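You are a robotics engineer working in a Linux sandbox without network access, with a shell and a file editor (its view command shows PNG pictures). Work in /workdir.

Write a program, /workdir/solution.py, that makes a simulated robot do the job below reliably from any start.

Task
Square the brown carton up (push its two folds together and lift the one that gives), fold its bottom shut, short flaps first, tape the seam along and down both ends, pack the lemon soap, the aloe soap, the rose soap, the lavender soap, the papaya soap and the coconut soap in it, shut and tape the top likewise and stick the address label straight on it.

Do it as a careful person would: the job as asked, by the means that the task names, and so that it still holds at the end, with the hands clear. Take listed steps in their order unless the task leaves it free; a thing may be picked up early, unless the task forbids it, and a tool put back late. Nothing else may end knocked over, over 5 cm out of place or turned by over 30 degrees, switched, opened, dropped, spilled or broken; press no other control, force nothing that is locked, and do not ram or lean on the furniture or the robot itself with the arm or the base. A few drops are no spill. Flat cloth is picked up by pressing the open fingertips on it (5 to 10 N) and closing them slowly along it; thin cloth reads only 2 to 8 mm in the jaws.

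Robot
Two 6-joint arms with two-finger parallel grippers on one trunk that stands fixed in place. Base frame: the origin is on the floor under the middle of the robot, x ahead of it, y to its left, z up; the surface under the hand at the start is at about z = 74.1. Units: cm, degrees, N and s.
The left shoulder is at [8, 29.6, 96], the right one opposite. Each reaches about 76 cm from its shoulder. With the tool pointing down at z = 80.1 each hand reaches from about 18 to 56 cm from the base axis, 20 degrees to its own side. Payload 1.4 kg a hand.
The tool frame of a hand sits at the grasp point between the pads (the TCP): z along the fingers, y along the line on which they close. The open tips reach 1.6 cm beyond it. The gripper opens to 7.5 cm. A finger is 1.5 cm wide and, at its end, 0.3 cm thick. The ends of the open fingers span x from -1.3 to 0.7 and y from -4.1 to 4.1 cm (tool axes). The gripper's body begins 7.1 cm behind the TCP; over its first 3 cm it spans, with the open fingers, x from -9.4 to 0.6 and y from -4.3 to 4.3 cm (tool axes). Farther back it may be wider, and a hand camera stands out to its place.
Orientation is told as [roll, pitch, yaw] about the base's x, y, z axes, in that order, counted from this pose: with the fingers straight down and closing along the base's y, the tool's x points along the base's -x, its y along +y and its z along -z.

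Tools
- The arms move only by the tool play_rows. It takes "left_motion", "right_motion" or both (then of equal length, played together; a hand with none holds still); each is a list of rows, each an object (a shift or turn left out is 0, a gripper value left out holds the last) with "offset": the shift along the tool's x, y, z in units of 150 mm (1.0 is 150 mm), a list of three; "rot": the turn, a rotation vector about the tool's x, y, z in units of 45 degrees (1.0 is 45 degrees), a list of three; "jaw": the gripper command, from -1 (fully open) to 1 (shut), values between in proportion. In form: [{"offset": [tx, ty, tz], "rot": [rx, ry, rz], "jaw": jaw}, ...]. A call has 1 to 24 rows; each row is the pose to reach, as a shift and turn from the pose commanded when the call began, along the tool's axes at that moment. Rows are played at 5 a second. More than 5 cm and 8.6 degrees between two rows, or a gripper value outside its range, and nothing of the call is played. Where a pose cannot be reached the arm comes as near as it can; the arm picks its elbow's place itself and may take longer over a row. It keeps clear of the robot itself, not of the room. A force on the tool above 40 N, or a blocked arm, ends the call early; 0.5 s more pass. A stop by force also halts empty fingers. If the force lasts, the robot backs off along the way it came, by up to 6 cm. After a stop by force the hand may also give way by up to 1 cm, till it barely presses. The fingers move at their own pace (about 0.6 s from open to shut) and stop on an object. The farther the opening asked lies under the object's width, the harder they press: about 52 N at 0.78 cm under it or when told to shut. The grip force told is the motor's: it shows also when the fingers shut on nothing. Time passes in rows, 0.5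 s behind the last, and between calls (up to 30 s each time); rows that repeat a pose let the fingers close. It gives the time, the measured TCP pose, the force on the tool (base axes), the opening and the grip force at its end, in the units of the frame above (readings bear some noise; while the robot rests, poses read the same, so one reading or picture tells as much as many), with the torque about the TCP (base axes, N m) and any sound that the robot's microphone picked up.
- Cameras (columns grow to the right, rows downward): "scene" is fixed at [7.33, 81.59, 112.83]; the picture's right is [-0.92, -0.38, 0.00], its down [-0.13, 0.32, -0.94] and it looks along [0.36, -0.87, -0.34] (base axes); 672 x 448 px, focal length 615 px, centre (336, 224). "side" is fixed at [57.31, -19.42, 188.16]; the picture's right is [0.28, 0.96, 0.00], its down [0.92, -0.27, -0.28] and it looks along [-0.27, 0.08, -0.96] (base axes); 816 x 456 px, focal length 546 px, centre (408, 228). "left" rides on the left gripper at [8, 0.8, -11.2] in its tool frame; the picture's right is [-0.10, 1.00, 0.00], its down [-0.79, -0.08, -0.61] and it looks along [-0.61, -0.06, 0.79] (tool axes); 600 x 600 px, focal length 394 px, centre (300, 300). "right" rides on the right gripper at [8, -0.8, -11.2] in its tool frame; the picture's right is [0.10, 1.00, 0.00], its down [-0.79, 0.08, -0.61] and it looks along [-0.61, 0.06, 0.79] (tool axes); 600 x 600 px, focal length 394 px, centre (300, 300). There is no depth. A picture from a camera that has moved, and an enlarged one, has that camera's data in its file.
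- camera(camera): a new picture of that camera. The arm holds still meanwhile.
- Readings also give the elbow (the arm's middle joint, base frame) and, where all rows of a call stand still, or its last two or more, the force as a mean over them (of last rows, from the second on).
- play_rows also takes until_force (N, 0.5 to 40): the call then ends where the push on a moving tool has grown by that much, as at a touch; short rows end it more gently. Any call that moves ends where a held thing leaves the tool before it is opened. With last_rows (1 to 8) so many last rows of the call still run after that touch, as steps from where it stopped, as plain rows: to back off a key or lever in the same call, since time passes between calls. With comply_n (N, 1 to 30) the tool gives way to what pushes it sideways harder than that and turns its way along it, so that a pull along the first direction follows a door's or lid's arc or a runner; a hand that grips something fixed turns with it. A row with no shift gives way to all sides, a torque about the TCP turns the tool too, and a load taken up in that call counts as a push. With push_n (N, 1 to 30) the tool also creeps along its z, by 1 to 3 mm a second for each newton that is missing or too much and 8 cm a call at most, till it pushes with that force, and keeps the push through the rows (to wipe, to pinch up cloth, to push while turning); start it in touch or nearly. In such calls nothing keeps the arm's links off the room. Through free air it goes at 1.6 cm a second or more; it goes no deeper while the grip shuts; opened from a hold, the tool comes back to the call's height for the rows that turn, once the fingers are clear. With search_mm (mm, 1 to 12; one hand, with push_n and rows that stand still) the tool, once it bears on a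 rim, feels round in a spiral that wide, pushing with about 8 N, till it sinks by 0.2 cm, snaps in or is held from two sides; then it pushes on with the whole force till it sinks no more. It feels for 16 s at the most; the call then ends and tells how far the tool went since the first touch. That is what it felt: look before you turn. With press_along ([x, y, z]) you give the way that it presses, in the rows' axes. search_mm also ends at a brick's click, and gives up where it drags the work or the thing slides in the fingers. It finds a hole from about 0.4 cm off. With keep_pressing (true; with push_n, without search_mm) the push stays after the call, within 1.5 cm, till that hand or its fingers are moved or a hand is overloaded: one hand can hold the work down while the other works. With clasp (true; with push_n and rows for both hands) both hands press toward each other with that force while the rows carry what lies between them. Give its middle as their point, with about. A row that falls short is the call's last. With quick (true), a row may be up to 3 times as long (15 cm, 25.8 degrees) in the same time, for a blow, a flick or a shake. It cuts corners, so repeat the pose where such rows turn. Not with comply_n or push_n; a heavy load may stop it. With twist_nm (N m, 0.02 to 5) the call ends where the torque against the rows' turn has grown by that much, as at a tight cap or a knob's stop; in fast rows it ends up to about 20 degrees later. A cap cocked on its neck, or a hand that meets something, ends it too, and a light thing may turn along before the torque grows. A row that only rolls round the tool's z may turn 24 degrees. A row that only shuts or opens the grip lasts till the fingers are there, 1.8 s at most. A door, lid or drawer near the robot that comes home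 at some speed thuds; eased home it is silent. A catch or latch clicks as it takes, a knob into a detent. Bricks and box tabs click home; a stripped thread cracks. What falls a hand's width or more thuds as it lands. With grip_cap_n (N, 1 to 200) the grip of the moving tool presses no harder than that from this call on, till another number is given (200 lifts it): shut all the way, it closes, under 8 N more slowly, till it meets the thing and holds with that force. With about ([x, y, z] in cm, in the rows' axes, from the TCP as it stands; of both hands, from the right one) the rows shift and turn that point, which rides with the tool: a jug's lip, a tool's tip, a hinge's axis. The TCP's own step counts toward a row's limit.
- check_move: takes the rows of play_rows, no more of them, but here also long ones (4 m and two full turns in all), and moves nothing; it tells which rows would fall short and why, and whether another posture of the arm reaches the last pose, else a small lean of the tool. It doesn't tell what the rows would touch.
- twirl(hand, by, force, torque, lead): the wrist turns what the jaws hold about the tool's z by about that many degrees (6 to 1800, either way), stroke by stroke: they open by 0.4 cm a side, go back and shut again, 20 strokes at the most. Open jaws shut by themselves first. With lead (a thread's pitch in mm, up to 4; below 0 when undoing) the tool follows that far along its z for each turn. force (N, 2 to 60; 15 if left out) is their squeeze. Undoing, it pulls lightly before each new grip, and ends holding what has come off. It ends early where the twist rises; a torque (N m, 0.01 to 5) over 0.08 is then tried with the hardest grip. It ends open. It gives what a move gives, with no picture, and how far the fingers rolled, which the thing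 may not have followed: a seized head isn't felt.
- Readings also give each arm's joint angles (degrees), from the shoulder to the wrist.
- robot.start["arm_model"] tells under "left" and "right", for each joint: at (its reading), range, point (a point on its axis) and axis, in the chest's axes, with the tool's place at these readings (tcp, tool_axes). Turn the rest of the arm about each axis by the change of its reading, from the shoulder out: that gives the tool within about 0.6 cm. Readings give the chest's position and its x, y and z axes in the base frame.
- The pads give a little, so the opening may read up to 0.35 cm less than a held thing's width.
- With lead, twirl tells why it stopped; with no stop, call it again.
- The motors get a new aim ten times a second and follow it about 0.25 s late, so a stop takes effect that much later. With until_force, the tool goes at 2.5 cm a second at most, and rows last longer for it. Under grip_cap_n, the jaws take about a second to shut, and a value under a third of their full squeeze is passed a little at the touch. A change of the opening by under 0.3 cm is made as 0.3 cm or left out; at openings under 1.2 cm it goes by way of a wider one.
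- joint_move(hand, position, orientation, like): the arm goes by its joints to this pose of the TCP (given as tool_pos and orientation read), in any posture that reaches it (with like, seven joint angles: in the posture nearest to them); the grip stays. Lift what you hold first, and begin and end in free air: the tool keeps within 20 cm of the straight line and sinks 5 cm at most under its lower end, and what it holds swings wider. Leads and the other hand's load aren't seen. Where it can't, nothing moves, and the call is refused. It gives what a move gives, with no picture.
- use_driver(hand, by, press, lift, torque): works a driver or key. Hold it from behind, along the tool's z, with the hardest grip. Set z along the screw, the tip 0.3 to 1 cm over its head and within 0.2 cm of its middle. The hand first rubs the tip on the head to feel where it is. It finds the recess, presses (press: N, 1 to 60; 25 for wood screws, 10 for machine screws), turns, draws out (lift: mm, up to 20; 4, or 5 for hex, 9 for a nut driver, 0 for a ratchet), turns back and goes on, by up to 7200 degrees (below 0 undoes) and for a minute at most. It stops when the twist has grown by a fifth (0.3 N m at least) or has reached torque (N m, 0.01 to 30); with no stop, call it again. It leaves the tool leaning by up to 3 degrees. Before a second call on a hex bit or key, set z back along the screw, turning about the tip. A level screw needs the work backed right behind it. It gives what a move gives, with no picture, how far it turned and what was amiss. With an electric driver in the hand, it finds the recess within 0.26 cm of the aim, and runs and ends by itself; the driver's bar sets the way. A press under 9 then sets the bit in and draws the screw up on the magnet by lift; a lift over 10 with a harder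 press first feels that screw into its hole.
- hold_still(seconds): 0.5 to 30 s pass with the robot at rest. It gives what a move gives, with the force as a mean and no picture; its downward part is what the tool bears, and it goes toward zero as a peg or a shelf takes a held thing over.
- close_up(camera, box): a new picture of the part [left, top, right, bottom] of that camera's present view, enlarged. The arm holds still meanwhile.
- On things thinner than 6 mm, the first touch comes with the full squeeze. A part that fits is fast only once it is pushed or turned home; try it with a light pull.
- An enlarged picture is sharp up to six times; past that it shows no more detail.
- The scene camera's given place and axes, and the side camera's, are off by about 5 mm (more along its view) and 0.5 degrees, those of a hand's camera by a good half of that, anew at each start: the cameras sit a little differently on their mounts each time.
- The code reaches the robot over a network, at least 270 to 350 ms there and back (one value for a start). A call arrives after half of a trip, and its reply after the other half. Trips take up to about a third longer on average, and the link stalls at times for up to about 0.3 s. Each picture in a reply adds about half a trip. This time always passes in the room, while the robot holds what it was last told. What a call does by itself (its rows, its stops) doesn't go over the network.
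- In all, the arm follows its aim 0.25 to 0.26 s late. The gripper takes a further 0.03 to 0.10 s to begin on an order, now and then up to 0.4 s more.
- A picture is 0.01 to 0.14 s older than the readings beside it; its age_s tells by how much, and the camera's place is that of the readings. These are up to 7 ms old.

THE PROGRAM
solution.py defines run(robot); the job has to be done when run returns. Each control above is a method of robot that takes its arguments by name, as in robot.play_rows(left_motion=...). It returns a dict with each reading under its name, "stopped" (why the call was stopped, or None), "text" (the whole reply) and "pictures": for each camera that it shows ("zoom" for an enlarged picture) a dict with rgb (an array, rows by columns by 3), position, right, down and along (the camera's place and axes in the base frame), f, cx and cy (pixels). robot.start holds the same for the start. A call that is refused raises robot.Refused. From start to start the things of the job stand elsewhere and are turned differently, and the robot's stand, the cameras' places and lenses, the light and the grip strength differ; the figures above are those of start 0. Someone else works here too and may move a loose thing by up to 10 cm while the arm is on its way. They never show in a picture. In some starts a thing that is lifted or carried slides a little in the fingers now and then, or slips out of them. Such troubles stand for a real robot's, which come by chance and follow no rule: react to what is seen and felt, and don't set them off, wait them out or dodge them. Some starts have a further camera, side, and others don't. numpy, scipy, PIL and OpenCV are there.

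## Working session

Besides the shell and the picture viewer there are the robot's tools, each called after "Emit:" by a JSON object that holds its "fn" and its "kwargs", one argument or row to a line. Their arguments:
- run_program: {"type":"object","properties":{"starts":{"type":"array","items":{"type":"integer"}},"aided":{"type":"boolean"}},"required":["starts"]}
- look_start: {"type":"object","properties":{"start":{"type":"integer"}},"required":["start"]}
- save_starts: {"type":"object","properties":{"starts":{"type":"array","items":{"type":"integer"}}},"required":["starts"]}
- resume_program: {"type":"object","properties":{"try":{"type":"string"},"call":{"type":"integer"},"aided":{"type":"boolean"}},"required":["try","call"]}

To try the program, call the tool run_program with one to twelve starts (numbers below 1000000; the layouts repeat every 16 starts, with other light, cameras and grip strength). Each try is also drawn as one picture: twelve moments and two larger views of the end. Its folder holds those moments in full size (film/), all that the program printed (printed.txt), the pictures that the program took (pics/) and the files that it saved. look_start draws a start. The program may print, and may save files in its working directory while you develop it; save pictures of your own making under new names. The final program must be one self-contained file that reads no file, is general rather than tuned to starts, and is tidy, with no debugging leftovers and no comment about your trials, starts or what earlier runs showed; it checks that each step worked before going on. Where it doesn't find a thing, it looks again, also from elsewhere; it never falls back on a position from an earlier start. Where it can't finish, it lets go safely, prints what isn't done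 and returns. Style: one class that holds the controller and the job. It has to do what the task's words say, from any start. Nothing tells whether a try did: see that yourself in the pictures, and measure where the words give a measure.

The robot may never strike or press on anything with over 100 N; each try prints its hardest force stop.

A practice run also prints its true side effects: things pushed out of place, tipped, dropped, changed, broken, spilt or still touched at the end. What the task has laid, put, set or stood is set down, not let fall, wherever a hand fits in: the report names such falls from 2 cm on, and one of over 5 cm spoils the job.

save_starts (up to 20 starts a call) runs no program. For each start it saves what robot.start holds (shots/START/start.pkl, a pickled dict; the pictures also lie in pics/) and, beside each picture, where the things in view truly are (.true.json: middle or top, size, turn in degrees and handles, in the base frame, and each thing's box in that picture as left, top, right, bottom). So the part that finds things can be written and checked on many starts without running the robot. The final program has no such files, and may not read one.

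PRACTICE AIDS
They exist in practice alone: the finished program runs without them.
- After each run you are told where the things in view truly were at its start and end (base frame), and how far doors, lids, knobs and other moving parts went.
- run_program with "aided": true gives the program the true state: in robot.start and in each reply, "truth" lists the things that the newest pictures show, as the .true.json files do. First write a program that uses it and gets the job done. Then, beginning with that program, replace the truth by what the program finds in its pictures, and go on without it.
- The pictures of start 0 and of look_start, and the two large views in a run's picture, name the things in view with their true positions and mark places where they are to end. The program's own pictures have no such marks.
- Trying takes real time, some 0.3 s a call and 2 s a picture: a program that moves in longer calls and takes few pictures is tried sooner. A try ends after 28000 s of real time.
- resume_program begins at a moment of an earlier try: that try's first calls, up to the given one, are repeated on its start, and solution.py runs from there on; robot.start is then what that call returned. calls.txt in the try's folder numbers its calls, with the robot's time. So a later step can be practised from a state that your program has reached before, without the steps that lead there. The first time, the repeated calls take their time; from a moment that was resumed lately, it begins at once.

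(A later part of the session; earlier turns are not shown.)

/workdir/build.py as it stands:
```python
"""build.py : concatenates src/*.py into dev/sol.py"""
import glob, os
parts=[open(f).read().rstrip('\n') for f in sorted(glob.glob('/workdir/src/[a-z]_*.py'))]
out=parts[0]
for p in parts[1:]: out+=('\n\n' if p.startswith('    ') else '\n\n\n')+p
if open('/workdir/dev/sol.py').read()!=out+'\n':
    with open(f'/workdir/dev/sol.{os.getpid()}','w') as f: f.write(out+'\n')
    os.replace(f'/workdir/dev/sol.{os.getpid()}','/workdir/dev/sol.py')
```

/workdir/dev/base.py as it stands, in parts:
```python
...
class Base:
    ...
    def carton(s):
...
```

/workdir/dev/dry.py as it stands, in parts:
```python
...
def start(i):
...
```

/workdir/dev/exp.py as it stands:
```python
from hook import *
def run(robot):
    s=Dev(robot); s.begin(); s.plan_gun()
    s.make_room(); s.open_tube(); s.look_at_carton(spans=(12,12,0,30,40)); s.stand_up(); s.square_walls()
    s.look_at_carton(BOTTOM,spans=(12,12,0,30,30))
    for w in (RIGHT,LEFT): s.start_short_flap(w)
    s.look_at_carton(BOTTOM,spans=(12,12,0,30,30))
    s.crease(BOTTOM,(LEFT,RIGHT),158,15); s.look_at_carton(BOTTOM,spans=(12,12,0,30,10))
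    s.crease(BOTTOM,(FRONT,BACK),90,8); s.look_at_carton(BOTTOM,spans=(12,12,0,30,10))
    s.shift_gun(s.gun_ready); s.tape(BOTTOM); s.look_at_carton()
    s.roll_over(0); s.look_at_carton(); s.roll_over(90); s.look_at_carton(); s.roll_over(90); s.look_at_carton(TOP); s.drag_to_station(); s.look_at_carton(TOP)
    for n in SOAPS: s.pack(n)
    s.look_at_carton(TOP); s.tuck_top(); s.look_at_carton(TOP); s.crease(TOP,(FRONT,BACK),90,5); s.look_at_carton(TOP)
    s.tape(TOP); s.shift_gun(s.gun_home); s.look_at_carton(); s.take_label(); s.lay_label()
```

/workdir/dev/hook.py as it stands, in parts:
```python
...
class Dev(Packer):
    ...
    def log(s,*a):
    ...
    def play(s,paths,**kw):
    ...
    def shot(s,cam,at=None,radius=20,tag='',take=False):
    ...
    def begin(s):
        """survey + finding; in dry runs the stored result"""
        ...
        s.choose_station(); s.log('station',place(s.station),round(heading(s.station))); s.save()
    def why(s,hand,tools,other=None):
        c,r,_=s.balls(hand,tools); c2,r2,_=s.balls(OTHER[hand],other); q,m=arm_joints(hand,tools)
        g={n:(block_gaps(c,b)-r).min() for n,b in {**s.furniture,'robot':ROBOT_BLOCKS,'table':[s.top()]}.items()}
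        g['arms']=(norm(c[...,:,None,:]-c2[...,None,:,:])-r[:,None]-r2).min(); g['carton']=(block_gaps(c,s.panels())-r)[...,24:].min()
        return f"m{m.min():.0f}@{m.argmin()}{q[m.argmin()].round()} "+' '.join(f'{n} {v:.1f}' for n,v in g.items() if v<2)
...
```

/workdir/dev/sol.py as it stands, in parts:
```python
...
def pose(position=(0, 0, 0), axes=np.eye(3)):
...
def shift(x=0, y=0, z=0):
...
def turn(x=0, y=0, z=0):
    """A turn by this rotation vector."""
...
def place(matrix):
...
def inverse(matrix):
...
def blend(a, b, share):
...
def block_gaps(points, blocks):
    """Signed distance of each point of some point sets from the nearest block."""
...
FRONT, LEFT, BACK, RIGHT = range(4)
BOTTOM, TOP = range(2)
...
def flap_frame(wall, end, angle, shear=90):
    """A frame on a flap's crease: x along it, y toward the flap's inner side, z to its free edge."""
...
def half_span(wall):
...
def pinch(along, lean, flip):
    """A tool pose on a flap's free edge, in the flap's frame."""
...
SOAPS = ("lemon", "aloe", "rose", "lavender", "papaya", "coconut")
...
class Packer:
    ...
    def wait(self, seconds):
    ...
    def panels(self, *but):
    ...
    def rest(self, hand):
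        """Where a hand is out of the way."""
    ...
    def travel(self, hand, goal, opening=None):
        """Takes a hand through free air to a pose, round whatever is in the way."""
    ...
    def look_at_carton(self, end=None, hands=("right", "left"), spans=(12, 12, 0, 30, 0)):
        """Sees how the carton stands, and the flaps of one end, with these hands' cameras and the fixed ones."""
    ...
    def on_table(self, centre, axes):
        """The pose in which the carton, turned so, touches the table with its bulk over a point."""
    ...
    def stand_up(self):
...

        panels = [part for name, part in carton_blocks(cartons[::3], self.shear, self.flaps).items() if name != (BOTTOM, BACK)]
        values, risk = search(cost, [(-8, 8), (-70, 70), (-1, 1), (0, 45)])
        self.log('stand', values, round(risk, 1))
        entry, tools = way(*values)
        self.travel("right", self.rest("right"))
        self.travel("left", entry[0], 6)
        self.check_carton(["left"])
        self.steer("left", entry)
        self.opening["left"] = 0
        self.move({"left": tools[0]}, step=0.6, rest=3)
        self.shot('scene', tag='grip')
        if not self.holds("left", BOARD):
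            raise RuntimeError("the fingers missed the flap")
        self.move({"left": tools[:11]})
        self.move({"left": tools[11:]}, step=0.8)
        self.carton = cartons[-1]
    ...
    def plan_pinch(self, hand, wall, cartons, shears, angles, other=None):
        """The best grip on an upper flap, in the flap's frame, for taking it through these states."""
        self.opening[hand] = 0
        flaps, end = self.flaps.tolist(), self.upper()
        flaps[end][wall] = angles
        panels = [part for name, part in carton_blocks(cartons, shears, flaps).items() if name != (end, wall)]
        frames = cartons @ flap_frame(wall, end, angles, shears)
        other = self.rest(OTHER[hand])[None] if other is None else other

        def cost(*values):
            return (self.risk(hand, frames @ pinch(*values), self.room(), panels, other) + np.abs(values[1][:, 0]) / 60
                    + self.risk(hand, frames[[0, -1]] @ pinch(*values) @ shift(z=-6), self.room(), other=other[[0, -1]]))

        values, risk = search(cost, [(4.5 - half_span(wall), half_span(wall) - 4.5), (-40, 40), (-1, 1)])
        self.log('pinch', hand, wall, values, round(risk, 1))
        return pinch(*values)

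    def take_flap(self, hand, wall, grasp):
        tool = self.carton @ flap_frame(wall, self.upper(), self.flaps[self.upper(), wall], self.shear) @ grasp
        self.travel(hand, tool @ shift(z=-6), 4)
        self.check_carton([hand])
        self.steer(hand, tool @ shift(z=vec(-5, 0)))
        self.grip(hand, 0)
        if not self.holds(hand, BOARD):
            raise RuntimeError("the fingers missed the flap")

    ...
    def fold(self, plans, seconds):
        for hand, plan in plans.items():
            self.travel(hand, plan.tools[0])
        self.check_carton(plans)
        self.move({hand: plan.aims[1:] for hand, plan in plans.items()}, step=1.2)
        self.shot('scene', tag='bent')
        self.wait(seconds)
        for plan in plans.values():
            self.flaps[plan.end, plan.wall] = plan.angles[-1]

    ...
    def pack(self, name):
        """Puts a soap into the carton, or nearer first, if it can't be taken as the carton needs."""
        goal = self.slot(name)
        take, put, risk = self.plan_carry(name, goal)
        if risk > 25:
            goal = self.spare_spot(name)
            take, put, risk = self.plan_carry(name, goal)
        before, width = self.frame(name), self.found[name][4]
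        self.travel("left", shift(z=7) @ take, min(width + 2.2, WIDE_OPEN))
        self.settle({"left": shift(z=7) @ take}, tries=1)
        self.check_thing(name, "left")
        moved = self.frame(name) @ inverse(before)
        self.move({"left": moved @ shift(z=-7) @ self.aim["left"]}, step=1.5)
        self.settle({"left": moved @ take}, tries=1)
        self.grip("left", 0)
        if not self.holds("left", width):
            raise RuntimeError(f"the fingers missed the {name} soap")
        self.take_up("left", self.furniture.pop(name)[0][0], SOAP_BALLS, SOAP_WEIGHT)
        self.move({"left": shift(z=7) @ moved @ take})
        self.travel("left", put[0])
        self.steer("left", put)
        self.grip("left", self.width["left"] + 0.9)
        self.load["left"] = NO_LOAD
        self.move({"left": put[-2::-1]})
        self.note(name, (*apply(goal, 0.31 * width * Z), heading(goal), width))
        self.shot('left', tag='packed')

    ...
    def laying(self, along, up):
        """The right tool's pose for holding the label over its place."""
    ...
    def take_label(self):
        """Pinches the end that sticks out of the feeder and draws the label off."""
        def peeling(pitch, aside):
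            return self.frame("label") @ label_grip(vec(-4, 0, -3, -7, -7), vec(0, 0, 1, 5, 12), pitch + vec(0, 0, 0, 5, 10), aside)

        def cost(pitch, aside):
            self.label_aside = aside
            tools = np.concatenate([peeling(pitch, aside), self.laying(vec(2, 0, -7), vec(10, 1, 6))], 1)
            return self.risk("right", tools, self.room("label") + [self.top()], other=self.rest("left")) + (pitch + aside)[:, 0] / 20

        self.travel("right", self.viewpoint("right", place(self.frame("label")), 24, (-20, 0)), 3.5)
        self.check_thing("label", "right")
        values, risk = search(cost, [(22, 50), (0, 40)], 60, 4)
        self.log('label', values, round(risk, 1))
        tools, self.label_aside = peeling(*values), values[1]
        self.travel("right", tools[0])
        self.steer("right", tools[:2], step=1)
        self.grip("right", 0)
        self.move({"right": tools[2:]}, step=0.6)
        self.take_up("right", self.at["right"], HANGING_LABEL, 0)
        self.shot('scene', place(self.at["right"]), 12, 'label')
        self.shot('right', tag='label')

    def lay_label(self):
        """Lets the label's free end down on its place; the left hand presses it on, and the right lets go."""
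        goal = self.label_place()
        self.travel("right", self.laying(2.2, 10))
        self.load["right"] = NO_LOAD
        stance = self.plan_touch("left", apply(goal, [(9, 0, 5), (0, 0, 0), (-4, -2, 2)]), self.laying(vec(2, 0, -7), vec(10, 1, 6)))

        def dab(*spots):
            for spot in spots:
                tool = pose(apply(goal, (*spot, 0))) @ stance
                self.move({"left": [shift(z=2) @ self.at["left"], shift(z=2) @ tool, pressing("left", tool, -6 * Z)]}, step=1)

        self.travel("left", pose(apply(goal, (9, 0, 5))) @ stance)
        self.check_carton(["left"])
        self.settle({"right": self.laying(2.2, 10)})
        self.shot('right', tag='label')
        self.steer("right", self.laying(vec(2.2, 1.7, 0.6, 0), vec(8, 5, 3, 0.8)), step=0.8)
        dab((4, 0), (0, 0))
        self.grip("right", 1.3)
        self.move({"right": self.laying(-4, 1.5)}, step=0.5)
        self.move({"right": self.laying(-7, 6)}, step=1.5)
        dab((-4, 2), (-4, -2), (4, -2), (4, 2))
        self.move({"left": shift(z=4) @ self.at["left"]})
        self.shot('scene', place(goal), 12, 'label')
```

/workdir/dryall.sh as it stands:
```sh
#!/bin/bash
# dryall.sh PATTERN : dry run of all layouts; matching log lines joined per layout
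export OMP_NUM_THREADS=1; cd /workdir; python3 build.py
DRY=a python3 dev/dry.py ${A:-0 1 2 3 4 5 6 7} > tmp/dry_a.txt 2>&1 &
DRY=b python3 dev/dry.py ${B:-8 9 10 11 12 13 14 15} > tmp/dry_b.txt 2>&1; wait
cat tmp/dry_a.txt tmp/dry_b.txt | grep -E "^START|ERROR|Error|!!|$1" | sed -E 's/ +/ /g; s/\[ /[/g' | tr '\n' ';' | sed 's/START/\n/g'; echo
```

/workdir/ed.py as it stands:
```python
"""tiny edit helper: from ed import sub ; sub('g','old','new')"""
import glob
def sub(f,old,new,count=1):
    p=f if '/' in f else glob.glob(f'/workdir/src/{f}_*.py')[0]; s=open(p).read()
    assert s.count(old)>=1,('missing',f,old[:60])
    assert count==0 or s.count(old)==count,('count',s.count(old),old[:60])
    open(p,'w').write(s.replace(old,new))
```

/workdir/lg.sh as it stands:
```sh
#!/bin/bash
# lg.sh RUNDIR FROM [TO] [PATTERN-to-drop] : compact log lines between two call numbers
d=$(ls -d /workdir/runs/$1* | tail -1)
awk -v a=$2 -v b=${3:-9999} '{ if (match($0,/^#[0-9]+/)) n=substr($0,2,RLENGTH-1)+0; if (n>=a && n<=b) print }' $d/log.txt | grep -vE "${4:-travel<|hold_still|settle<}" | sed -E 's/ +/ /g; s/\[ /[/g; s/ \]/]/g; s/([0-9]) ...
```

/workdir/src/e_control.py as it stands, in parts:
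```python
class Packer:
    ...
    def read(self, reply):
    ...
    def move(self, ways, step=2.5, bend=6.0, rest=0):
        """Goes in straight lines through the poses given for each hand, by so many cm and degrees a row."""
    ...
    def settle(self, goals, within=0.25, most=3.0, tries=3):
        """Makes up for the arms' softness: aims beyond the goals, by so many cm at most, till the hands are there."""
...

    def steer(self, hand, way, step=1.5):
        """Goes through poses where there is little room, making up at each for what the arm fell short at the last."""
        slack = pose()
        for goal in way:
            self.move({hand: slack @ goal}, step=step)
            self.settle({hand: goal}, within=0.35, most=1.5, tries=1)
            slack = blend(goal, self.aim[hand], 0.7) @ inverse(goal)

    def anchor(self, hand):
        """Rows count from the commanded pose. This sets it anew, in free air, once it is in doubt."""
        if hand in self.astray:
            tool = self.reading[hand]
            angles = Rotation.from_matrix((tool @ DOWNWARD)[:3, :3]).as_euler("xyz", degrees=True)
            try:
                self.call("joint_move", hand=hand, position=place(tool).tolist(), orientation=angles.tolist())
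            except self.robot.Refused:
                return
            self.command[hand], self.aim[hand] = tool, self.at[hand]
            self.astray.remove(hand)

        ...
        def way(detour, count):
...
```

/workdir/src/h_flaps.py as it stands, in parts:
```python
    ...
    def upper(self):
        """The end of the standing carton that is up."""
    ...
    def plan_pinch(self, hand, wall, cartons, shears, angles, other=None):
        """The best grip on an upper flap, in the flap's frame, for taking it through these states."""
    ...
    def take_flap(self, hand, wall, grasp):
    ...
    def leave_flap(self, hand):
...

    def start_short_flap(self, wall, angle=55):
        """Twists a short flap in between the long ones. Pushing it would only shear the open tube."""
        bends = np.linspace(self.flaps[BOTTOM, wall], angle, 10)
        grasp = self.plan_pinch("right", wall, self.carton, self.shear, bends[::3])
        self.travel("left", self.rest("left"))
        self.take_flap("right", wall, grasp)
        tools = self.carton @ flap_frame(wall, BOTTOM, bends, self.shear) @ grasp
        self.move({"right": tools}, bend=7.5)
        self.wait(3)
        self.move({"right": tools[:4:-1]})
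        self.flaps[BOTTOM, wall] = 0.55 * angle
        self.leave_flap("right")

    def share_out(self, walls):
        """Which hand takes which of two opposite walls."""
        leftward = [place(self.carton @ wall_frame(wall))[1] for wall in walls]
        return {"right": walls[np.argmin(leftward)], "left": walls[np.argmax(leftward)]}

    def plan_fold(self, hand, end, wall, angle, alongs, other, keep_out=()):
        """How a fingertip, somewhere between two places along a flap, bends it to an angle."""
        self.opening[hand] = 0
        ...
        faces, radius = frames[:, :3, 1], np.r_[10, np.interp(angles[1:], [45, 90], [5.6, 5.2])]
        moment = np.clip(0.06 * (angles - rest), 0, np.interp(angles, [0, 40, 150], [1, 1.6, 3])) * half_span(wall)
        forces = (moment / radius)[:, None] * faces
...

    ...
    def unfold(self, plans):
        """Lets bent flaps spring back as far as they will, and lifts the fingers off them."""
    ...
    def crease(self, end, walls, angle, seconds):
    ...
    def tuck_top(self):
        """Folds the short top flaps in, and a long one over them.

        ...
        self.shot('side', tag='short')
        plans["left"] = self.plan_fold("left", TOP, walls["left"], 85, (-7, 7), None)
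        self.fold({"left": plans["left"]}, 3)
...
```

Emit:
{"fn": "run_program", "kwargs": {
  "starts": [21],
  "aided": true
}}

```text
start 21: the program crashed; ended at 524 s after 239 calls; force stops 0; side effects: pc gun is still touched; soap carton is still touched; soap carton left bottom is still touched; soap carton front bottom is still touched; picture: runs/059_start21/film.png
truly, at the start (base frame, cm): brown carton middle [44.4, -14.1, 75.0], turned -109.0 degrees; lemon soap middle [59.7, 28.3, 77.4], turned -178.0 degrees; brown carton inside top [40.2, -12.6, 83.2], turned -109.0 degrees; aloe soap middle [50.2, 28.0, 77.4], turned -178.0 degrees; rose soap middle [60.0, 18.2, 77.4], turned -178.0 degrees; lavender soap middle [50.5, 17.9, 77.4], turned -178.0 degrees; papaya soap middle [60.3, 8.2, 77.4], turned -178.0 degrees; coconut soap middle [50.8, 7.9, 77.4], turned -178.0 degrees; address label middle [45.0, -67.9, 83.4], turned -80.0 degrees; brown carton front bottom flap middle [35.8, -11.0, 75.0], turned to 0.0 degrees (shut 90.0, open 0.0); brown carton left bottom flap middle [37.2, -8.3, 75.7], turned to 0.0 degrees (shut 90.0, open 0.0); brown carton back bottom flap middle [30.5, -26.1, 75.9], turned to 0.0 degrees (shut 90.0, open 0.0); brown carton left wall middle [45.4, -11.2, 75.7], turned to 2.0 degrees (shut 90.0, open 0.0); brown carton right bottom flap middle [29.8, -29.1, 75.3], turned to -0.0 degrees (shut 90.0, open 0.0); brown carton back wall middle [39.1, -29.2, 75.9], turned to 178.0 degrees (shut 90.0, open 0.0); brown carton right wall middle [38.1, -32.0, 75.3], turned to 2.0 degrees (shut 90.0, open 0.0)
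truly, at the end (base frame, cm): brown carton middle [30.8, -11.6, 88.0], turned -57.0 degrees; lemon soap middle [59.7, 28.3, 77.4], turned -178.0 degrees; brown carton inside top [37.5, -7.3, 92.8], turned -57.0 degrees; aloe soap middle [50.2, 28.0, 77.4], turned -178.0 degrees; rose soap middle [60.0, 18.2, 77.4], turned -178.0 degrees; lavender soap middle [50.5, 17.9, 77.4], turned -178.0 degrees; papaya soap middle [60.3, 8.2, 77.4], turned -178.0 degrees; coconut soap middle [50.8, 7.9, 77.4], turned -178.0 degrees; address label middle [45.0, -67.9, 83.4], turned -80.0 degrees; brown carton left bottom flap middle [33.6, -1.7, 92.5], turned to 97.7 degrees (shut 90.0, open 0.0); brown carton front bottom flap middle [33.0, -10.2, 95.9], turned to 48.2 degrees (shut 90.0, open 0.0); brown carton left wall middle [31.8, 1.9, 88.4], turned to 87.6 degrees (shut 90.0, open 0.0); red tape gun middle [39.2, -52.6, 92.5], turned 30.0 degrees; brown carton back bottom flap middle [44.1, -3.8, 97.9], turned to 5.6 degrees (shut 90.0, open 0.0); brown carton right bottom flap middle [41.7, -13.5, 92.8], turned to 93.6 degrees (shut 90.0, open 0.0); brown carton back wall middle [44.9, -3.3, 88.8], turned to 92.4 degrees (shut 90.0, open 0.0)
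truly, parts that move: brown carton front bottom flap turns from 90 (shut) to 0 (open) degrees: 0 at the start, 0 to 82.6 on the way, 48.2 at the end; brown carton left bottom flap turns from 90 (shut) to 0 (open) degrees: 0 at the start, -0.7 to 159.7 on the way, 97.7 at the end; brown carton back bottom flap turns from 90 (shut) to 0 (open) degrees: 0 at the start, -8.4 to 16.4 on the way, 5.6 at the end; brown carton left wall turns from 90 (shut) to 0 (open) degrees: 2 at the start, 2 to 135 on the way, 87.6 at the end; brown carton right bottom flap turns from 90 (shut) to 0 (open) degrees: -0 at the start, -2 to 154.1 on the way, 93.6 at the end; brown carton back wall turns from 90 (shut) to 0 (open) degrees: 178 at the start, 45 to 178 on the way, 92.4 at the end; brown carton right wall turns from 90 (shut) to 0 (open) degrees: 2 at the start, 2 to 135 on the way, 87.6 at the end; brown carton left top flap turns from 90 (shut) to 0 (open) degrees: 0 at the start, -0.9 to 0 on the way, -0.9 at the end
Traceback (most recent call last):
  File "solution.py", line 5, in run
    exp.run(robot)
    ~~~~~~~^^^^^^^
  File "/workdir/dev/exp.py", line 10, in run
    s.shift_gun(s.gun_ready); s.tape(BOTTOM); s.look_at_carton()
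                              ~~~~~~^^^^^^^^
  File "/workdir/dev/sol.py", line 1485, in tape
    self.check_carton(["left"], 3)
    ~~~~~~~~~~~~~~~~~^^^^^^^^^^^^^
  File "/workdir/dev/sol.py", line 1043, in check_carton
    raise RuntimeError("the carton has moved")
RuntimeError: the carton has moved
```

```bash
cd /workdir && ./lg.sh 059 160; python3 mont.py tmp/m.png 4 480 runs/059_start21/im/*bent.png $(ls runs/059_start21/pics/*.png | tail -6)
```

```text
#166 FIT q0.79 C[39.5 -9.5 87.6] u118 sh89 bot[1 28 0 24] err[0.2 0 0] 0.1 sh0 f[1 0 -1 -4]
fold right 3 [-3.5 19.9 2.1 -8.4 -21.5 -4.9 -2] 1.5
fold left 1 [3.5 17.8 -33.4 77.2 -19.6 30 -1.3] 2.5
#173 FIT q0.77 C[39.5 -9.6 87.6] u118 sh89 bot[1 28 0 24] err[0.1 -0.1 0] 0.2 sh0
#174 t378 fold<crease |R [40.2 -19 89.4] e[-1 1.3 0.3] F[-4 2 0] w0.0 |L [32 -3.1 89.5] e[1.5 -2.1 1] F[1 -2 1] w0.0 
#175 shot scene bent: C[39.5 -9.7 87.9] u118 z[0 -0.2 -57.3] sh89 bot[0 159 ? 154] top[? -1 ? 0] 
#177 t397 unfold<crease |R [38.5 -16.2 98.9] e[0 -0.1 -0.6] F[0 0 -1] w0.0 |L [33 -5.1 98.3] e[0 0 -1] F[0 0 -1] w0.0 
#184 FIT q0.80 C[39.6 -9.6 87.6] u118 sh88 bot[2 98 0 94] err[0.2 0 0] 0.4 sh0 f[2 1 -1 0]
fold right 0 [-0.2 16.3 1.4 103.3 0.9 0.8 -0.8] 0.2
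fold left 2 [0.2 14.1 -41.6 30.8 -0.2 0.4 0.2] 0.8
#191 FIT q0.83 C[39.5 -9.5 87.6] u118 sh88 bot[2 98 0 94] err[0.1 0 0] 0.8 sh0
#192 t434 fold<crease |R [34.7 -12.2 95] e[-0.7 -1 1.6] F[-5 -1 8] w0.0 |L [45.5 -5.4 95.7] e[5.1 0.4 4.3] F[7 3 7] w0.0 
#193 shot scene bent: C[38.8 -10 87.9] u120 z[0 0.5 -57.3] sh88 bot[82 97 16 94] 
#195 t446 unfold<crease |R [34.7 -11.6 103.6] e[0.2 -0.1 -0.6] F[-1 -1 -2] w0.0 |L [42.1 -4.6 102] e[0 -0.1 -1] F[-1 -1 -1] w0.0 
#202 FIT q0.82 C[36.4 -9.6 87.6] u131 sh88 bot[46 83 5 92] err[0.3 0.1 0] 0.5 sh0 f[-2 -14 -1 -1]
#207 SEEK gun [32.4 -57.7 78.3 10.7] q0.96 err[0.1 -0.1 -0.2] 0.7
#208 t474 take_gun<shift_gun |R [34.9 -57.4 78.6] e[0.3 -0.1 0.7] F[0 0 1] w5.5 
#210 t477 grip<take_gun |R [34.6 -57.3 77.9] e[0.3 -0.1 0.6] F[0 0 1] w2.2 
#211 t479 take_gun<shift_gun |R [34.6 -57.1 79.8] e[0 0.2 -0.7] F[0 0 -5] w2.2 
#212 t480 lay_gun<shift_gun |R [34.3 -57.1 80.3] e[-0.1 0.2 -0.2] F[-1 2 -4] w2.2 
#214 t483 lay_gun<shift_gun |R [34.8 -57.6 78.7] e[0.3 -0.1 0.7] F[1 0 -3] w2.2 
#215 t484 lay_gun<shift_gun |R [34.5 -57.5 78.1] e[0.1 -0.2 0.1] F[-1 -1 -2] w2.2 
#216 t486 grip<lay_gun |R [34.5 -57.5 78.1] e[0.1 -0.2 0.1] F[1 0 0] w5.5 
#217 t488 lay_gun<shift_gun |R [34.1 -57.1 85.2] e[-0.3 0.2 -0.8] F[-1 0 0] w5.5 
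#220 SEEK gun [32.2 -58.8 78.2 31.4] q0.94 err[-0.1 -0.2 -0.3] 0.4
#225 SEEK gun [32.1 -58.8 78.1 30.1] q0.99 err[-0.2 -0.2 -0.3] -0.9
#226 t501 take_gun<tape |R [34.3 -57.8 78.5] e[0.3 -0.1 0.7] F[1 0 0] w5.5 
#228 t504 grip<take_gun |R [34 -57.7 77.7] e[0.3 -0.1 0.6] F[-1 1 1] w2.2 
#229 t506 take_gun<tape |R [34 -57.3 79.7] e[0 0.4 -0.6] F[1 1 -4] w2.2 
#230 t508 tape |R [34.2 -57.5 91.6] e[0.2 0.2 -0.8] F[1 0 -5] w2.2 
#234 FIT q0.79 C[36.3 -9.5 87.6] u131 sh88 bot[46 83 5 92] err[0.2 0.2 0] 0.4 sh0
#236 t522 tape |L [30.6 -4.3 93.9] e[2.6 -5.1 7.2] F[-3 5 19] w7.5 
#239 FIT q0.58 C[38 -7.4 87.6] u122 sh88 bot[90 90 90 90] err[0.3 0 -0.4] 3.2 sh0
```

View /workdir/tmp/m.png

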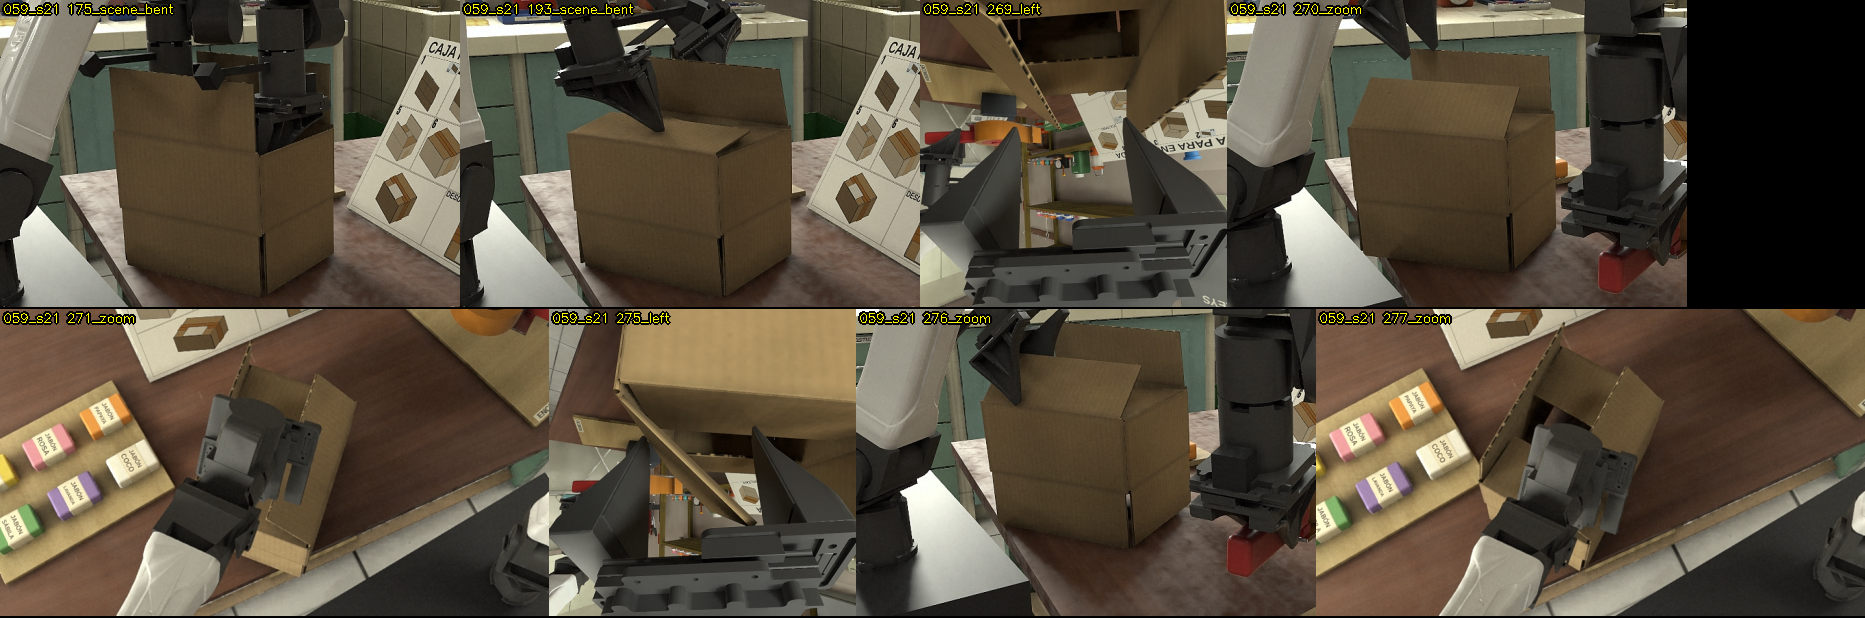

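```bash
cd /workdir && python3 - <<'E'
from ed import sub
import re
p='/workdir/src/e_control.py'; s=open(p).read()
a=s.index("    def steer("); b=s.index("    def anchor(")
s=s[:a]+'''    def steer(self, ways, aims=None, step=1.5, within=0.35, most=2.0):
        """Goes exactly through poses, settling at each. Aims, if given, allow for the forces that are expected there."""
        aims, slack = aims or ways, dict.fromkeys(ways, pose())
        for index in range(min(map(len, ways.values()))):
            self.move({hand: slack[hand] @ way[index] for hand, way in aims.items()}, step=step)
            self.settle({hand: way[index] for hand, way in ways.items()}, within, most, 2)
            slack = {hand: blend(way[index], self.aim[hand], 0.7) @ inverse(way[index]) for hand, way in aims.items()}

'''+s[b:]
open(p,'w').write(s)
sub('g','self.steer("left", entry)','self.steer({"left": entry})')
sub('h','self.steer(hand, tool @ shift(z=vec(-5, 0)))','self.steer({hand: tool @ shift(z=vec(-5, 0))})')
sub('k','self.steer("left", put)','self.steer({"left": put})')
sub('l','self.steer("right", tools[:2], step=1)','self.steer({"right": tools[:2]}, step=1)')
sub('l','self.steer("right", self.laying(vec(2.2, 1.7, 0.6, 0), vec(8, 5, 3, 0.8)), step=0.8)','self.steer({"right": self.laying(vec(2.2, 1.7, 0.6, 0), vec(8, 5, 3, 0.8))}, step=0.8)')
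sub('h','''        self.move({hand: plan.aims[1:] for hand, plan in plans.items()}, step=1.2)
''','''        self.steer({hand: plan.tools[1:] for hand, plan in plans.items()}, {hand: plan.aims[1:] for hand, plan in plans.items()},
                   within=0.8, most=6)
''')
E
cat > mk.py <<'E'
"""mk.py RUN CALL 'from text' ['to text'] : exp.py = the part of exp_full.py from that text on, resumed"""
import sys
s=open('/workdir/dev/exp_full.py').read(); a=s.index(sys.argv[3]); b=s.index(sys.argv[4],a) if len(sys.argv)>4 else len(s)
open('/workdir/dev/exp.py','w').write(f"from hook import *\ndef run(robot):\n    s=Dev(robot,('{sys.argv[1]}',{sys.argv[2]}))\n    "+s[a:b]+'\n')
E
python3 mk.py 059_start21 184 's.crease(BOTTOM,(FRONT'; cat dev/exp.py | head -5
```

```text
from hook import *
def run(robot):
    s=Dev(robot,('059_start21',184))
    s.crease(BOTTOM,(FRONT,BACK),90,8); s.look_at_carton(BOTTOM,spans=(12,12,0,30,10))
    s.shift_gun(s.gun_ready); s.tape(BOTTOM); s.look_at_carton()
```

Emit:
{"fn": "resume_program", "kwargs": {
  "try": "059_start21",
  "call": 184,
  "aided": true
}}

```text
start 21: the program crashed; ended at 546 s after 75 calls; force stops 0; side effects: pc gun is still touched; soap carton left bottom is still touched; picture: runs/060_start21/film.png
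truly, at the start (base frame, cm): brown carton middle [44.4, -14.1, 75.0], turned -109.0 degrees; lemon soap middle [59.7, 28.3, 77.4], turned -178.0 degrees; brown carton inside top [40.2, -12.6, 83.2], turned -109.0 degrees; aloe soap middle [50.2, 28.0, 77.4], turned -178.0 degrees; rose soap middle [60.0, 18.2, 77.4], turned -178.0 degrees; lavender soap middle [50.5, 17.9, 77.4], turned -178.0 degrees; papaya soap middle [60.3, 8.2, 77.4], turned -178.0 degrees; coconut soap middle [50.8, 7.9, 77.4], turned -178.0 degrees; address label middle [45.0, -67.9, 83.4], turned -80.0 degrees; brown carton front bottom flap middle [35.8, -11.0, 75.0], turned to 0.0 degrees (shut 90.0, open 0.0); brown carton left bottom flap middle [37.2, -8.3, 75.7], turned to 0.0 degrees (shut 90.0, open 0.0); brown carton back bottom flap middle [30.5, -26.1, 75.9], turned to 0.0 degrees (shut 90.0, open 0.0); brown carton left wall middle [45.4, -11.2, 75.7], turned to 2.0 degrees (shut 90.0, open 0.0); brown carton right bottom flap middle [29.8, -29.1, 75.3], turned to -0.0 degrees (shut 90.0, open 0.0); brown carton back wall middle [39.1, -29.2, 75.9], turned to 178.0 degrees (shut 90.0, open 0.0); brown carton right wall middle [38.1, -32.0, 75.3], turned to 2.0 degrees (shut 90.0, open 0.0)
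truly, at the end (base frame, cm): brown carton middle [21.0, -13.2, 87.5], turned -90.0 degrees; lemon soap middle [59.7, 28.3, 77.4], turned -178.0 degrees; brown carton inside top [29.0, -13.2, 92.2], turned -90.0 degrees; aloe soap middle [50.2, 28.0, 77.4], turned -178.0 degrees; rose soap middle [60.0, 18.2, 77.4], turned -178.0 degrees; lavender soap middle [50.5, 17.9, 77.4], turned -178.0 degrees; papaya soap middle [60.3, 8.2, 77.4], turned -178.0 degrees; coconut soap middle [50.8, 7.9, 77.4], turned -178.0 degrees; address label middle [45.0, -67.9, 83.4], turned -80.0 degrees; brown carton left bottom flap middle [29.0, -5.3, 89.6], turned to 133.7 degrees (shut 90.0, open 0.0); brown carton left wall middle [29.2, -2.3, 87.7], turned to 87.6 degrees (shut 90.0, open 0.0); red tape gun middle [39.0, -52.5, 92.5], turned 31.0 degrees; brown carton back wall middle [37.3, -13.9, 88.0], turned to 92.4 degrees (shut 90.0, open 0.0); brown carton left top flap middle [29.5, -2.4, 79.0], turned to 0.3 degrees (shut 90.0, open 0.0); brown carton front bottom flap middle [22.0, -13.1, 96.4], turned to 18.4 degrees (shut 90.0, open 0.0); brown carton right bottom flap middle [29.1, -20.6, 92.2], turned to 93.7 degrees (shut 90.0, open 0.0)
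truly, parts that move: brown carton front bottom flap turns from 90 (shut) to 0 (open) degrees: 0 at the start, 0 to 37.2 on the way, 18.4 at the end; brown carton left bottom flap turns from 90 (shut) to 0 (open) degrees: 0 at the start, -0.7 to 159.7 on the way, 133.7 at the end; brown carton back bottom flap turns from 90 (shut) to 0 (open) degrees: 0 at the start, -8.4 to 19.5 on the way, 4.8 at the end; brown carton left wall turns from 90 (shut) to 0 (open) degrees: 2 at the start, 2 to 135 on the way, 87.6 at the end; brown carton right bottom flap turns from 90 (shut) to 0 (open) degrees: -0 at the start, -2 to 154.1 on the way, 93.7 at the end; brown carton back wall turns from 90 (shut) to 0 (open) degrees: 178 at the start, 45 to 178 on the way, 92.4 at the end; brown carton right wall turns from 90 (shut) to 0 (open) degrees: 2 at the start, 2 to 135 on the way, 87.6 at the end; brown carton left top flap turns from 90 (shut) to 0 (open) degrees: 0 at the start, -0.9 to 0.3 on the way, 0.3 at the end
Traceback (most recent call last):
  File "solution.py", line 5, in run
    exp.run(robot)
    ~~~~~~~^^^^^^^
  File "/workdir/dev/exp.py", line 5, in run
    s.shift_gun(s.gun_ready); s.tape(BOTTOM); s.look_at_carton()
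                              ~~~~~~^^^^^^^^
  File "/workdir/dev/sol.py", line 1486, in tape
    self.check_carton(["left"], 3)
    ~~~~~~~~~~~~~~~~~^^^^^^^^^^^^^
  File "/workdir/dev/sol.py", line 1043, in check_carton
    raise RuntimeError("the carton has moved")
RuntimeError: the carton has moved
```

```bash
cd /workdir && ./lg.sh 060 184 216 'travel<|hold_still' | sed 's/ w0.0//g; s/<[a-z]*//'; python3 mont.py tmp/m.png 3 640 $(ls runs/060_start21/pics/*.png | head -5)
```

```text
#191 FIT q0.85 C[39.5 -9.5 87.6] u118 sh88 bot[2 98 0 94] err[0.2 0 0] 0.7 sh0
#192 t430 steer |R [30.1 -14.1 99.6] e[0 0.1 0.2] F[0 0 0] |L [48.2 -3.5 98.4] e[0.1 0.1 -0.4] F[2 -2 1] 
#193 t431 steer |R [30.9 -13.8 99.7] e[-0.3 -0.2 -0.2] F[-1 -1 -1] |L [47.1 -4.1 98.7] e[0.1 0.1 -0.5] F[2 -1 0] 
#194 t432 steer |R [31.8 -13.4 99.6] e[-0.9 -0.7 -0.4] F[-3 -1 -1] |L [46.4 -4.4 98.8] e[1.3 0.7 -0.5] F[2 0 1] 
#195 t433 settle |L [46.2 -4.5 98.9] e[1.6 1 -1] F[4 0 0] 
#196 t434 settle |R [31.9 -13.4 99.6] e[-1.4 -1.2 -0.8] F[-3 -2 -1] 
#197 t436 steer |R [32.6 -13 99.5] e[-2.2 -1.7 -0.7] F[-6 -4 0] |L [45.7 -4.6 98.8] e[3.1 1.5 -0.2] F[4 2 1] 
#198 t437 settle |R [32.8 -13.1 99.5] e[-2.8 -2.4 -1] F[-6 -4 1] |L [45.5 -4.8 98.8] e[4 2.1 -0.5] F[5 4 0] 
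#199 t438 settle |R [32.9 -12.9 99.5] e[-3.4 -2.9 -1.3] F[-6 -4 -1] |L [45.4 -5 98.8] e[4.7 2.5 -1] F[5 4 0] 
#200 t439 steer |R [33.6 -12.6 99] e[-3 -2.6 -0.8] F[-8 -3 3] |L [45.1 -5.1 98.8] e[4.9 2.2 0.3] F[8 5 2] 
#201 t440 settle |R [34 -12.4 98.6] e[-3.5 -3.1 -1.5] F[-6 -4 1] |L [44.4 -5.6 98.6] e[5.7 2.5 0.2] F[8 4 2] 
#202 t442 settle |R [35.8 -10.7 99.3] e[-2.1 -1.9 -1.6] F[-1 -1 0] |L [42.4 -6.8 98.8] e[4.4 1.5 0.3] F[3 0 0] 
#203 t443 steer |R [37.2 -9.5 99.2] e[-0.6 -0.4 -0.1] F[-1 -1 0] |L [39 -8 97.6] e[0.8 -0.1 0.5] F[2 0 0] 
#204 t445 settle |R [36.1 -10.9 98.6] e[0.1 0.1 0.2] F[-1 -1 0] |L [41.4 -6.6 96.6] e[-0.4 -0.2 -0.7] F[-2 -1 -1] 
#205 t446 settle |R [35.6 -11.2 98.2] e[0.3 0.3 0.1] F[1 1 1] |L [42.5 -6.4 97.1] e[-0.6 0 -1.4] F[0 0 -1] 
#206 t447 steer |R [35.7 -11.2 97.2] e[0 0 0.6] F[0 1 1] |L [42.2 -6.4 96.3] e[0.2 0 0] F[1 -1 1] 
#207 t449 steer |R [35.7 -11.2 95.6] e[0 0 0.6] F[0 -1 0] |L [41.6 -6.2 94.2] e[0.2 0.1 0.1] F[0 0 0] 
#208 t450 settle |R [36.2 -11 95.7] e[-0.3 -0.1 0.1] F[-1 -1 0] |L [41.5 -6.8 94.5] e[0.1 0.4 -1] F[0 -1 0] 
#209 t451 settle |L [41.4 -7.1 95.4] e[-0.1 0.4 -1.3] F[1 -1 0] 
#210 t452 steer |R [35.9 -11.2 94.3] e[0 0 0.5] F[0 -1 1] |L [41.5 -6.8 94.5] e[0.1 0 0.5] F[1 0 1] 
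#211 t454 settle |R [36.3 -10.9 94.4] e[-0.3 -0.1 -0.1] F[0 -1 0] 
#212 shot scene bent: C[31.8 -13.9 87.9] u119 z[0 0.1 -57.3] sh88 bot[24 97 5 94] 
#214 t465 unfold |R [34.6 -11.5 103.5] e[0 0 -0.7] F[0 0 -1] |L [42 -4.7 102.1] e[0 -0.2 -0.9] F[-1 0 -1] 
```

View /workdir/tmp/m.png

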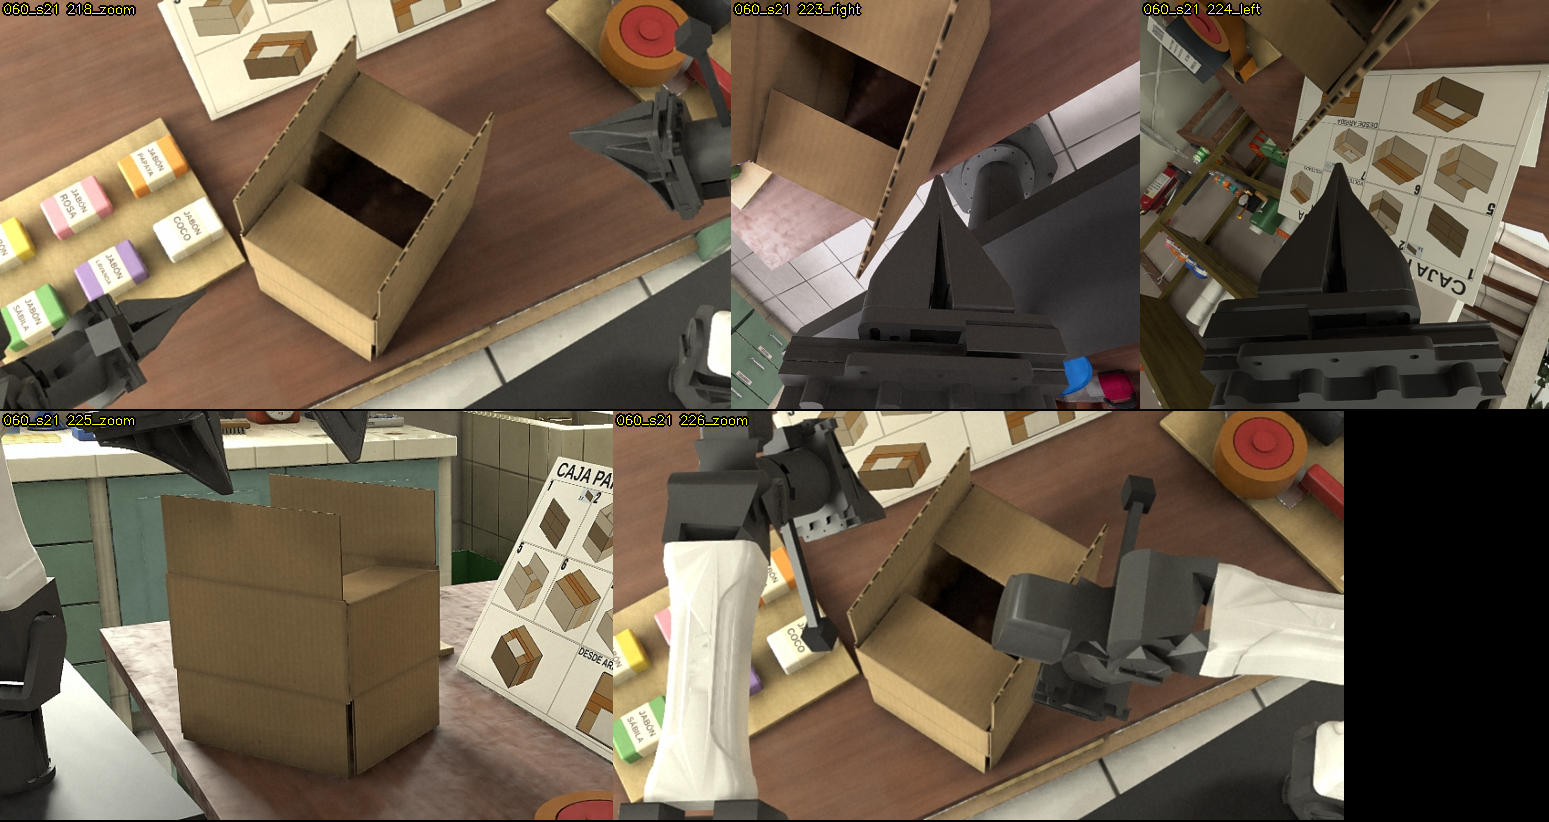

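```bash
cd /workdir && python3 - <<'E'
from ed import sub
p='/workdir/src/h_flaps.py'; s=open(p).read()
a=s.index("    def start_short_flap("); b=s.index("    def share_out(")
s=s[:a]+'''    def start_flap(self, hand, wall, angle=55):
        """Twists an upper flap inward. A push on a crease that is still stiff would only shear or shove the carton."""
        end = self.upper()
        bends = np.linspace(self.flaps[end, wall], angle, 10)
        grasp = self.plan_pinch(hand, wall, self.carton, self.shear, bends[::3], self.at[OTHER[hand]][None])
        self.take_flap(hand, wall, grasp)
        tools = self.carton @ flap_frame(wall, end, bends, self.shear) @ grasp
        self.move({hand: tools}, bend=5)
        self.settle({hand: tools[-1]}, within=0.5, tries=1)
        self.shot('scene', tag='twisted')
        self.wait(3)
        self.move({hand: tools[:4:-1]})
        self.flaps[end, wall] = 0.55 * angle
        self.leave_flap(hand)

'''+s[b:]
a=s.index('''        plans["left"] = self.plan_fold("left", TOP''')
s=s[:a]+'''        self.start_flap("left", walls["left"], 62)
        self.unfold({"right": plans["right"]})
'''
open(p,'w').write(s)
sub('h',"np.clip(0.06 * (angles - rest), 0, np.interp(angles, [0, 40, 150], [1, 1.6, 3]))","np.clip(0.07 * (angles - rest), 0, np.interp(angles, [0, 150], [1.7, 3]))")
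sub('dev/exp_full.py',"    for w in (RIGHT,LEFT): s.start_short_flap(w)","    s.travel('left',s.rest('left'))\n    for w in (RIGHT,LEFT): s.start_flap('right',w)")
sub('dev/exp_full.py',"    s.crease(BOTTOM,(FRONT","    s.travel('right',s.rest('right')); s.start_flap('left',BACK); s.start_flap('left',FRONT); s.look_at_carton(BOTTOM,spans=(12,12,0,30,10))\n    s.crease(BOTTOM,(FRONT")
sub('dev/exp_full.py',"s.tuck_top(); ","s.tuck_top(); s.look_at_carton(TOP)\n    s.travel('right',s.rest('right')); s.start_flap('left',s.share_out((FRONT,BACK))['right']); ")
E
cp dev/exp_full.py dev/exp.py;  A="5" B="3" ./dryall.sh '^(pinch|fold)' | cut -c1-1200
```

```text
 5;pinch right 3 [-3.5 -21.5 -0.3] 0.4;pinch right 3 [-2.6 -17.3 -0.6] 1.0;pinch right 1 [2.6 18.1 0.4] 2.1;fold right 3 [-3.4 14.1 7. -3.1 -14.2 -8.9 0.1] 1.2;fold left 1 [3.4 29.5 -25.2 78.6 -29.7 23.7 3. ] 2.6;pinch left 2 [6.5 25.1 0.4] 17.0;pinch left 0 [-6.5 -40. -0.3] 16.8;fold right 0 [-0.2 15.7 4.1 99.9 0.3 -1. 0. ] 0.1;fold left 2 [0.2 11.1 -37.4 26.1 0. -0.5 -0.3] 0.6;pinch left 0 [6.5 38.2 0.9] 0.6;fold right 3 [-3.8 -0.6 13.6 -57.5 -12. 22.1 -8.8] 3.1;fold left 1 [3.8 -0.5 -10.4 46.2 -1.3 8.7 -10.9] 0.8;pinch left 0 [6.5 16.3 0.1] 23.5;pinch left 2 [-6.5 -24.8 -0.3] 14.8;fold right 2 [-0.8 12.9 0.4 99.2 -0.1 -0.2 0.6] 0.1;fold left 0 [0.8 -0.5 -31.9 20.3 -0.3 -1.9 -0. ] 0.5;
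 3;pinch right 3 [-0.5 -25.7 -0.3] 0.4;pinch right 3 [-2.4 -18.6 -0.5] 1.2;pinch right 1 [2.4 19.7 0.8] 2.3;fold right 3 [-3.4 16.5 18.6 -0.2 -17.1 -19.3 0.5] 1.6;fold left 1 [3.4 14.7 -13.1 97.3 -15.5 11.7 -8.9] 2.2;pinch left 2 [6.5 21.4 0.3] 15.5;pinch left 0 [-6.5 -40. -0.7] 16.8;fold right 0 [-0.4 16.2 1.4 92.9 0.2 -0.1 -0.7] 0.1;fold left 2 [0.4 6.6 -36.2 23.4 -0.3 -1.2 0.3] 0.6;pinch left 0 [6.5 31.6 0.6] 0.5;fold right 3 [-2.7 -3. 40.5 -68.8 -6.4 -2.6 4.4] 2.9;fold left 1 [2.7 1. -2.2 21.9 -1.8 0.2 -0.6] 0.2;pinch left 0 [6.5 16.3 0.5] 23.5;pinch left 2 [-6.5 -22.4 -0.3] 14.0;fold right 2 [-0.2 16.5 0.5 104.4 0.5 0.3 -0.9] 0.1;fold left 0 [0.2 2.7 -25.4 16.6 -2.2 -0.4 1.1] 0.3;
```

```bash
cd /workdir && python3 - <<'E'
from ed import sub
sub('h',"[(4.5 - half_span(wall), half_span(wall) - 4.5), (-40, 40), (-1, 1)]","[(2.5 - half_span(wall), half_span(wall) - 2.5), (-60, 60), (-1, 1)]")
sub('h',"self.log('pinch', hand, wall, values, round(risk, 1))","self.log('pinch', hand, wall, self.why(hand, frames @ pinch(*values), other, panels), values, round(risk, 1))")
sub('dev/hook.py',"def why(s,hand,tools,other=None):","def why(s,hand,tools,other=None,panels=None):")
sub('dev/hook.py',"block_gaps(c,s.panels())-r)[...,24:]","block_gaps(c,panels or s.panels())-r)")
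E
cat > tmp/pi.py <<'E'
import sys; sys.path.insert(0,'/workdir/dev')
from dry import *
for i in map(int,sys.argv[1:]):
    s=Dev(start(i)); s.log=lambda *a:print(i,re.sub(' +',' ',' '.join(map(str,a)))) if a[0] in('pinch','fold') or '!!' in a[0] else 0; s.save=lambda:0; s.begin()
    s.travel=lambda h,g,o=None:s.play({h:[g]})
    s.shear=90.; s.flaps[BOTTOM]=0,95,0,95; s.carton=s.on_table(place(s.station),s.station@turn(x=180))
    for order in((BACK,FRONT),(FRONT,BACK)):
        s.flaps[BOTTOM]=0,95,0,95
        for w in order: s.start_flap('left',w)
    s.flaps[BOTTOM]=90; s.carton=s.on_table(place(s.station),s.station)
    for n in SOAPS: s.furniture.pop(n)
    s.tuck_top(); s.travel('right',s.rest('right')); s.start_flap('left',BACK)
E
export OMP_NUM_THREADS=1; python3 tmp/pi.py 3 > tmp/a.txt & python3 tmp/pi.py 5; wait; cat tmp/a.txt
```

```text
5 pinch left 2 m33@3[ 53. 3. 142. -37. 105. -54.] carton -0.4 [ 8.5 60. 0.2] 7.2
5 pinch left 0 m34@3[ 31. 12. 128. -20. 36. 35.] carton 0.2 [ -8.5 -60. -0.3] 2.6
5 pinch left 0 m34@3[ 31. 12. 128. -20. 36. 35.] carton -0.4 [ -8.5 -60. -0.3] 7.2
5 pinch left 2 m33@3[ 53. 3. 142. -37. 105. -54.] carton 0.2 [ 8.5 60. 0.5] 2.6
5 fold right 3 [ -3.8 -0.6 13.6 -57.5 -12. 22.1 -8.8] 3.1
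5 fold left 1 [ 3.8 -0.5 -10.4 46.2 -1.3 8.7 -10.9] 0.8
5 pinch left 0 m18@3[ 56. 26. 148. -70. 109. -60.] carton -0.5 [ 8.5 60. 0.9] 8.3
5 pinch left 2 m34@3[ 31. 25. 133. -39. 36. 35.] carton -0.2 [ -8.5 -60. -0.5] 3.7
3 pinch left 2 m27@3[ 49. -1. 148. -39. 107. -53.] carton -0.4 [ 8.5 60. 1. ] 7.2
3 pinch left 0 m34@3[ 24. 7. 134. -22. 36. 34.] carton 0.2 [ -8.5 -60. -0.3] 2.6
3 pinch left 0 m34@3[ 24. 7. 134. -22. 36. 34.] carton -0.4 [ -8.5 -60. -0.3] 7.2
3 pinch left 2 m27@3[ 49. -1. 148. -39. 107. -53.] carton 0.2 [ 8.5 60. 0.5] 2.6
3 fold right 3 [ -2.9 0. 40.3 -64.2 -12.2 -1.5 -0.1] 2.8
3 fold left 1 [ 2.9 -3.2 -4.9 -14.6 -3.3 -1. -0.7] 0.3
3 pinch left 0 m13@3[ 51. 25. 154. -75. 111. -60.] carton -0.5 [ 8.5 60. 0.9] 8.6
3 pinch left 2 m30@0[ 52. -3. 145. -22. 86. -2.] carton -0.2 [ -8.5 -60. -0.5] 3.7
```

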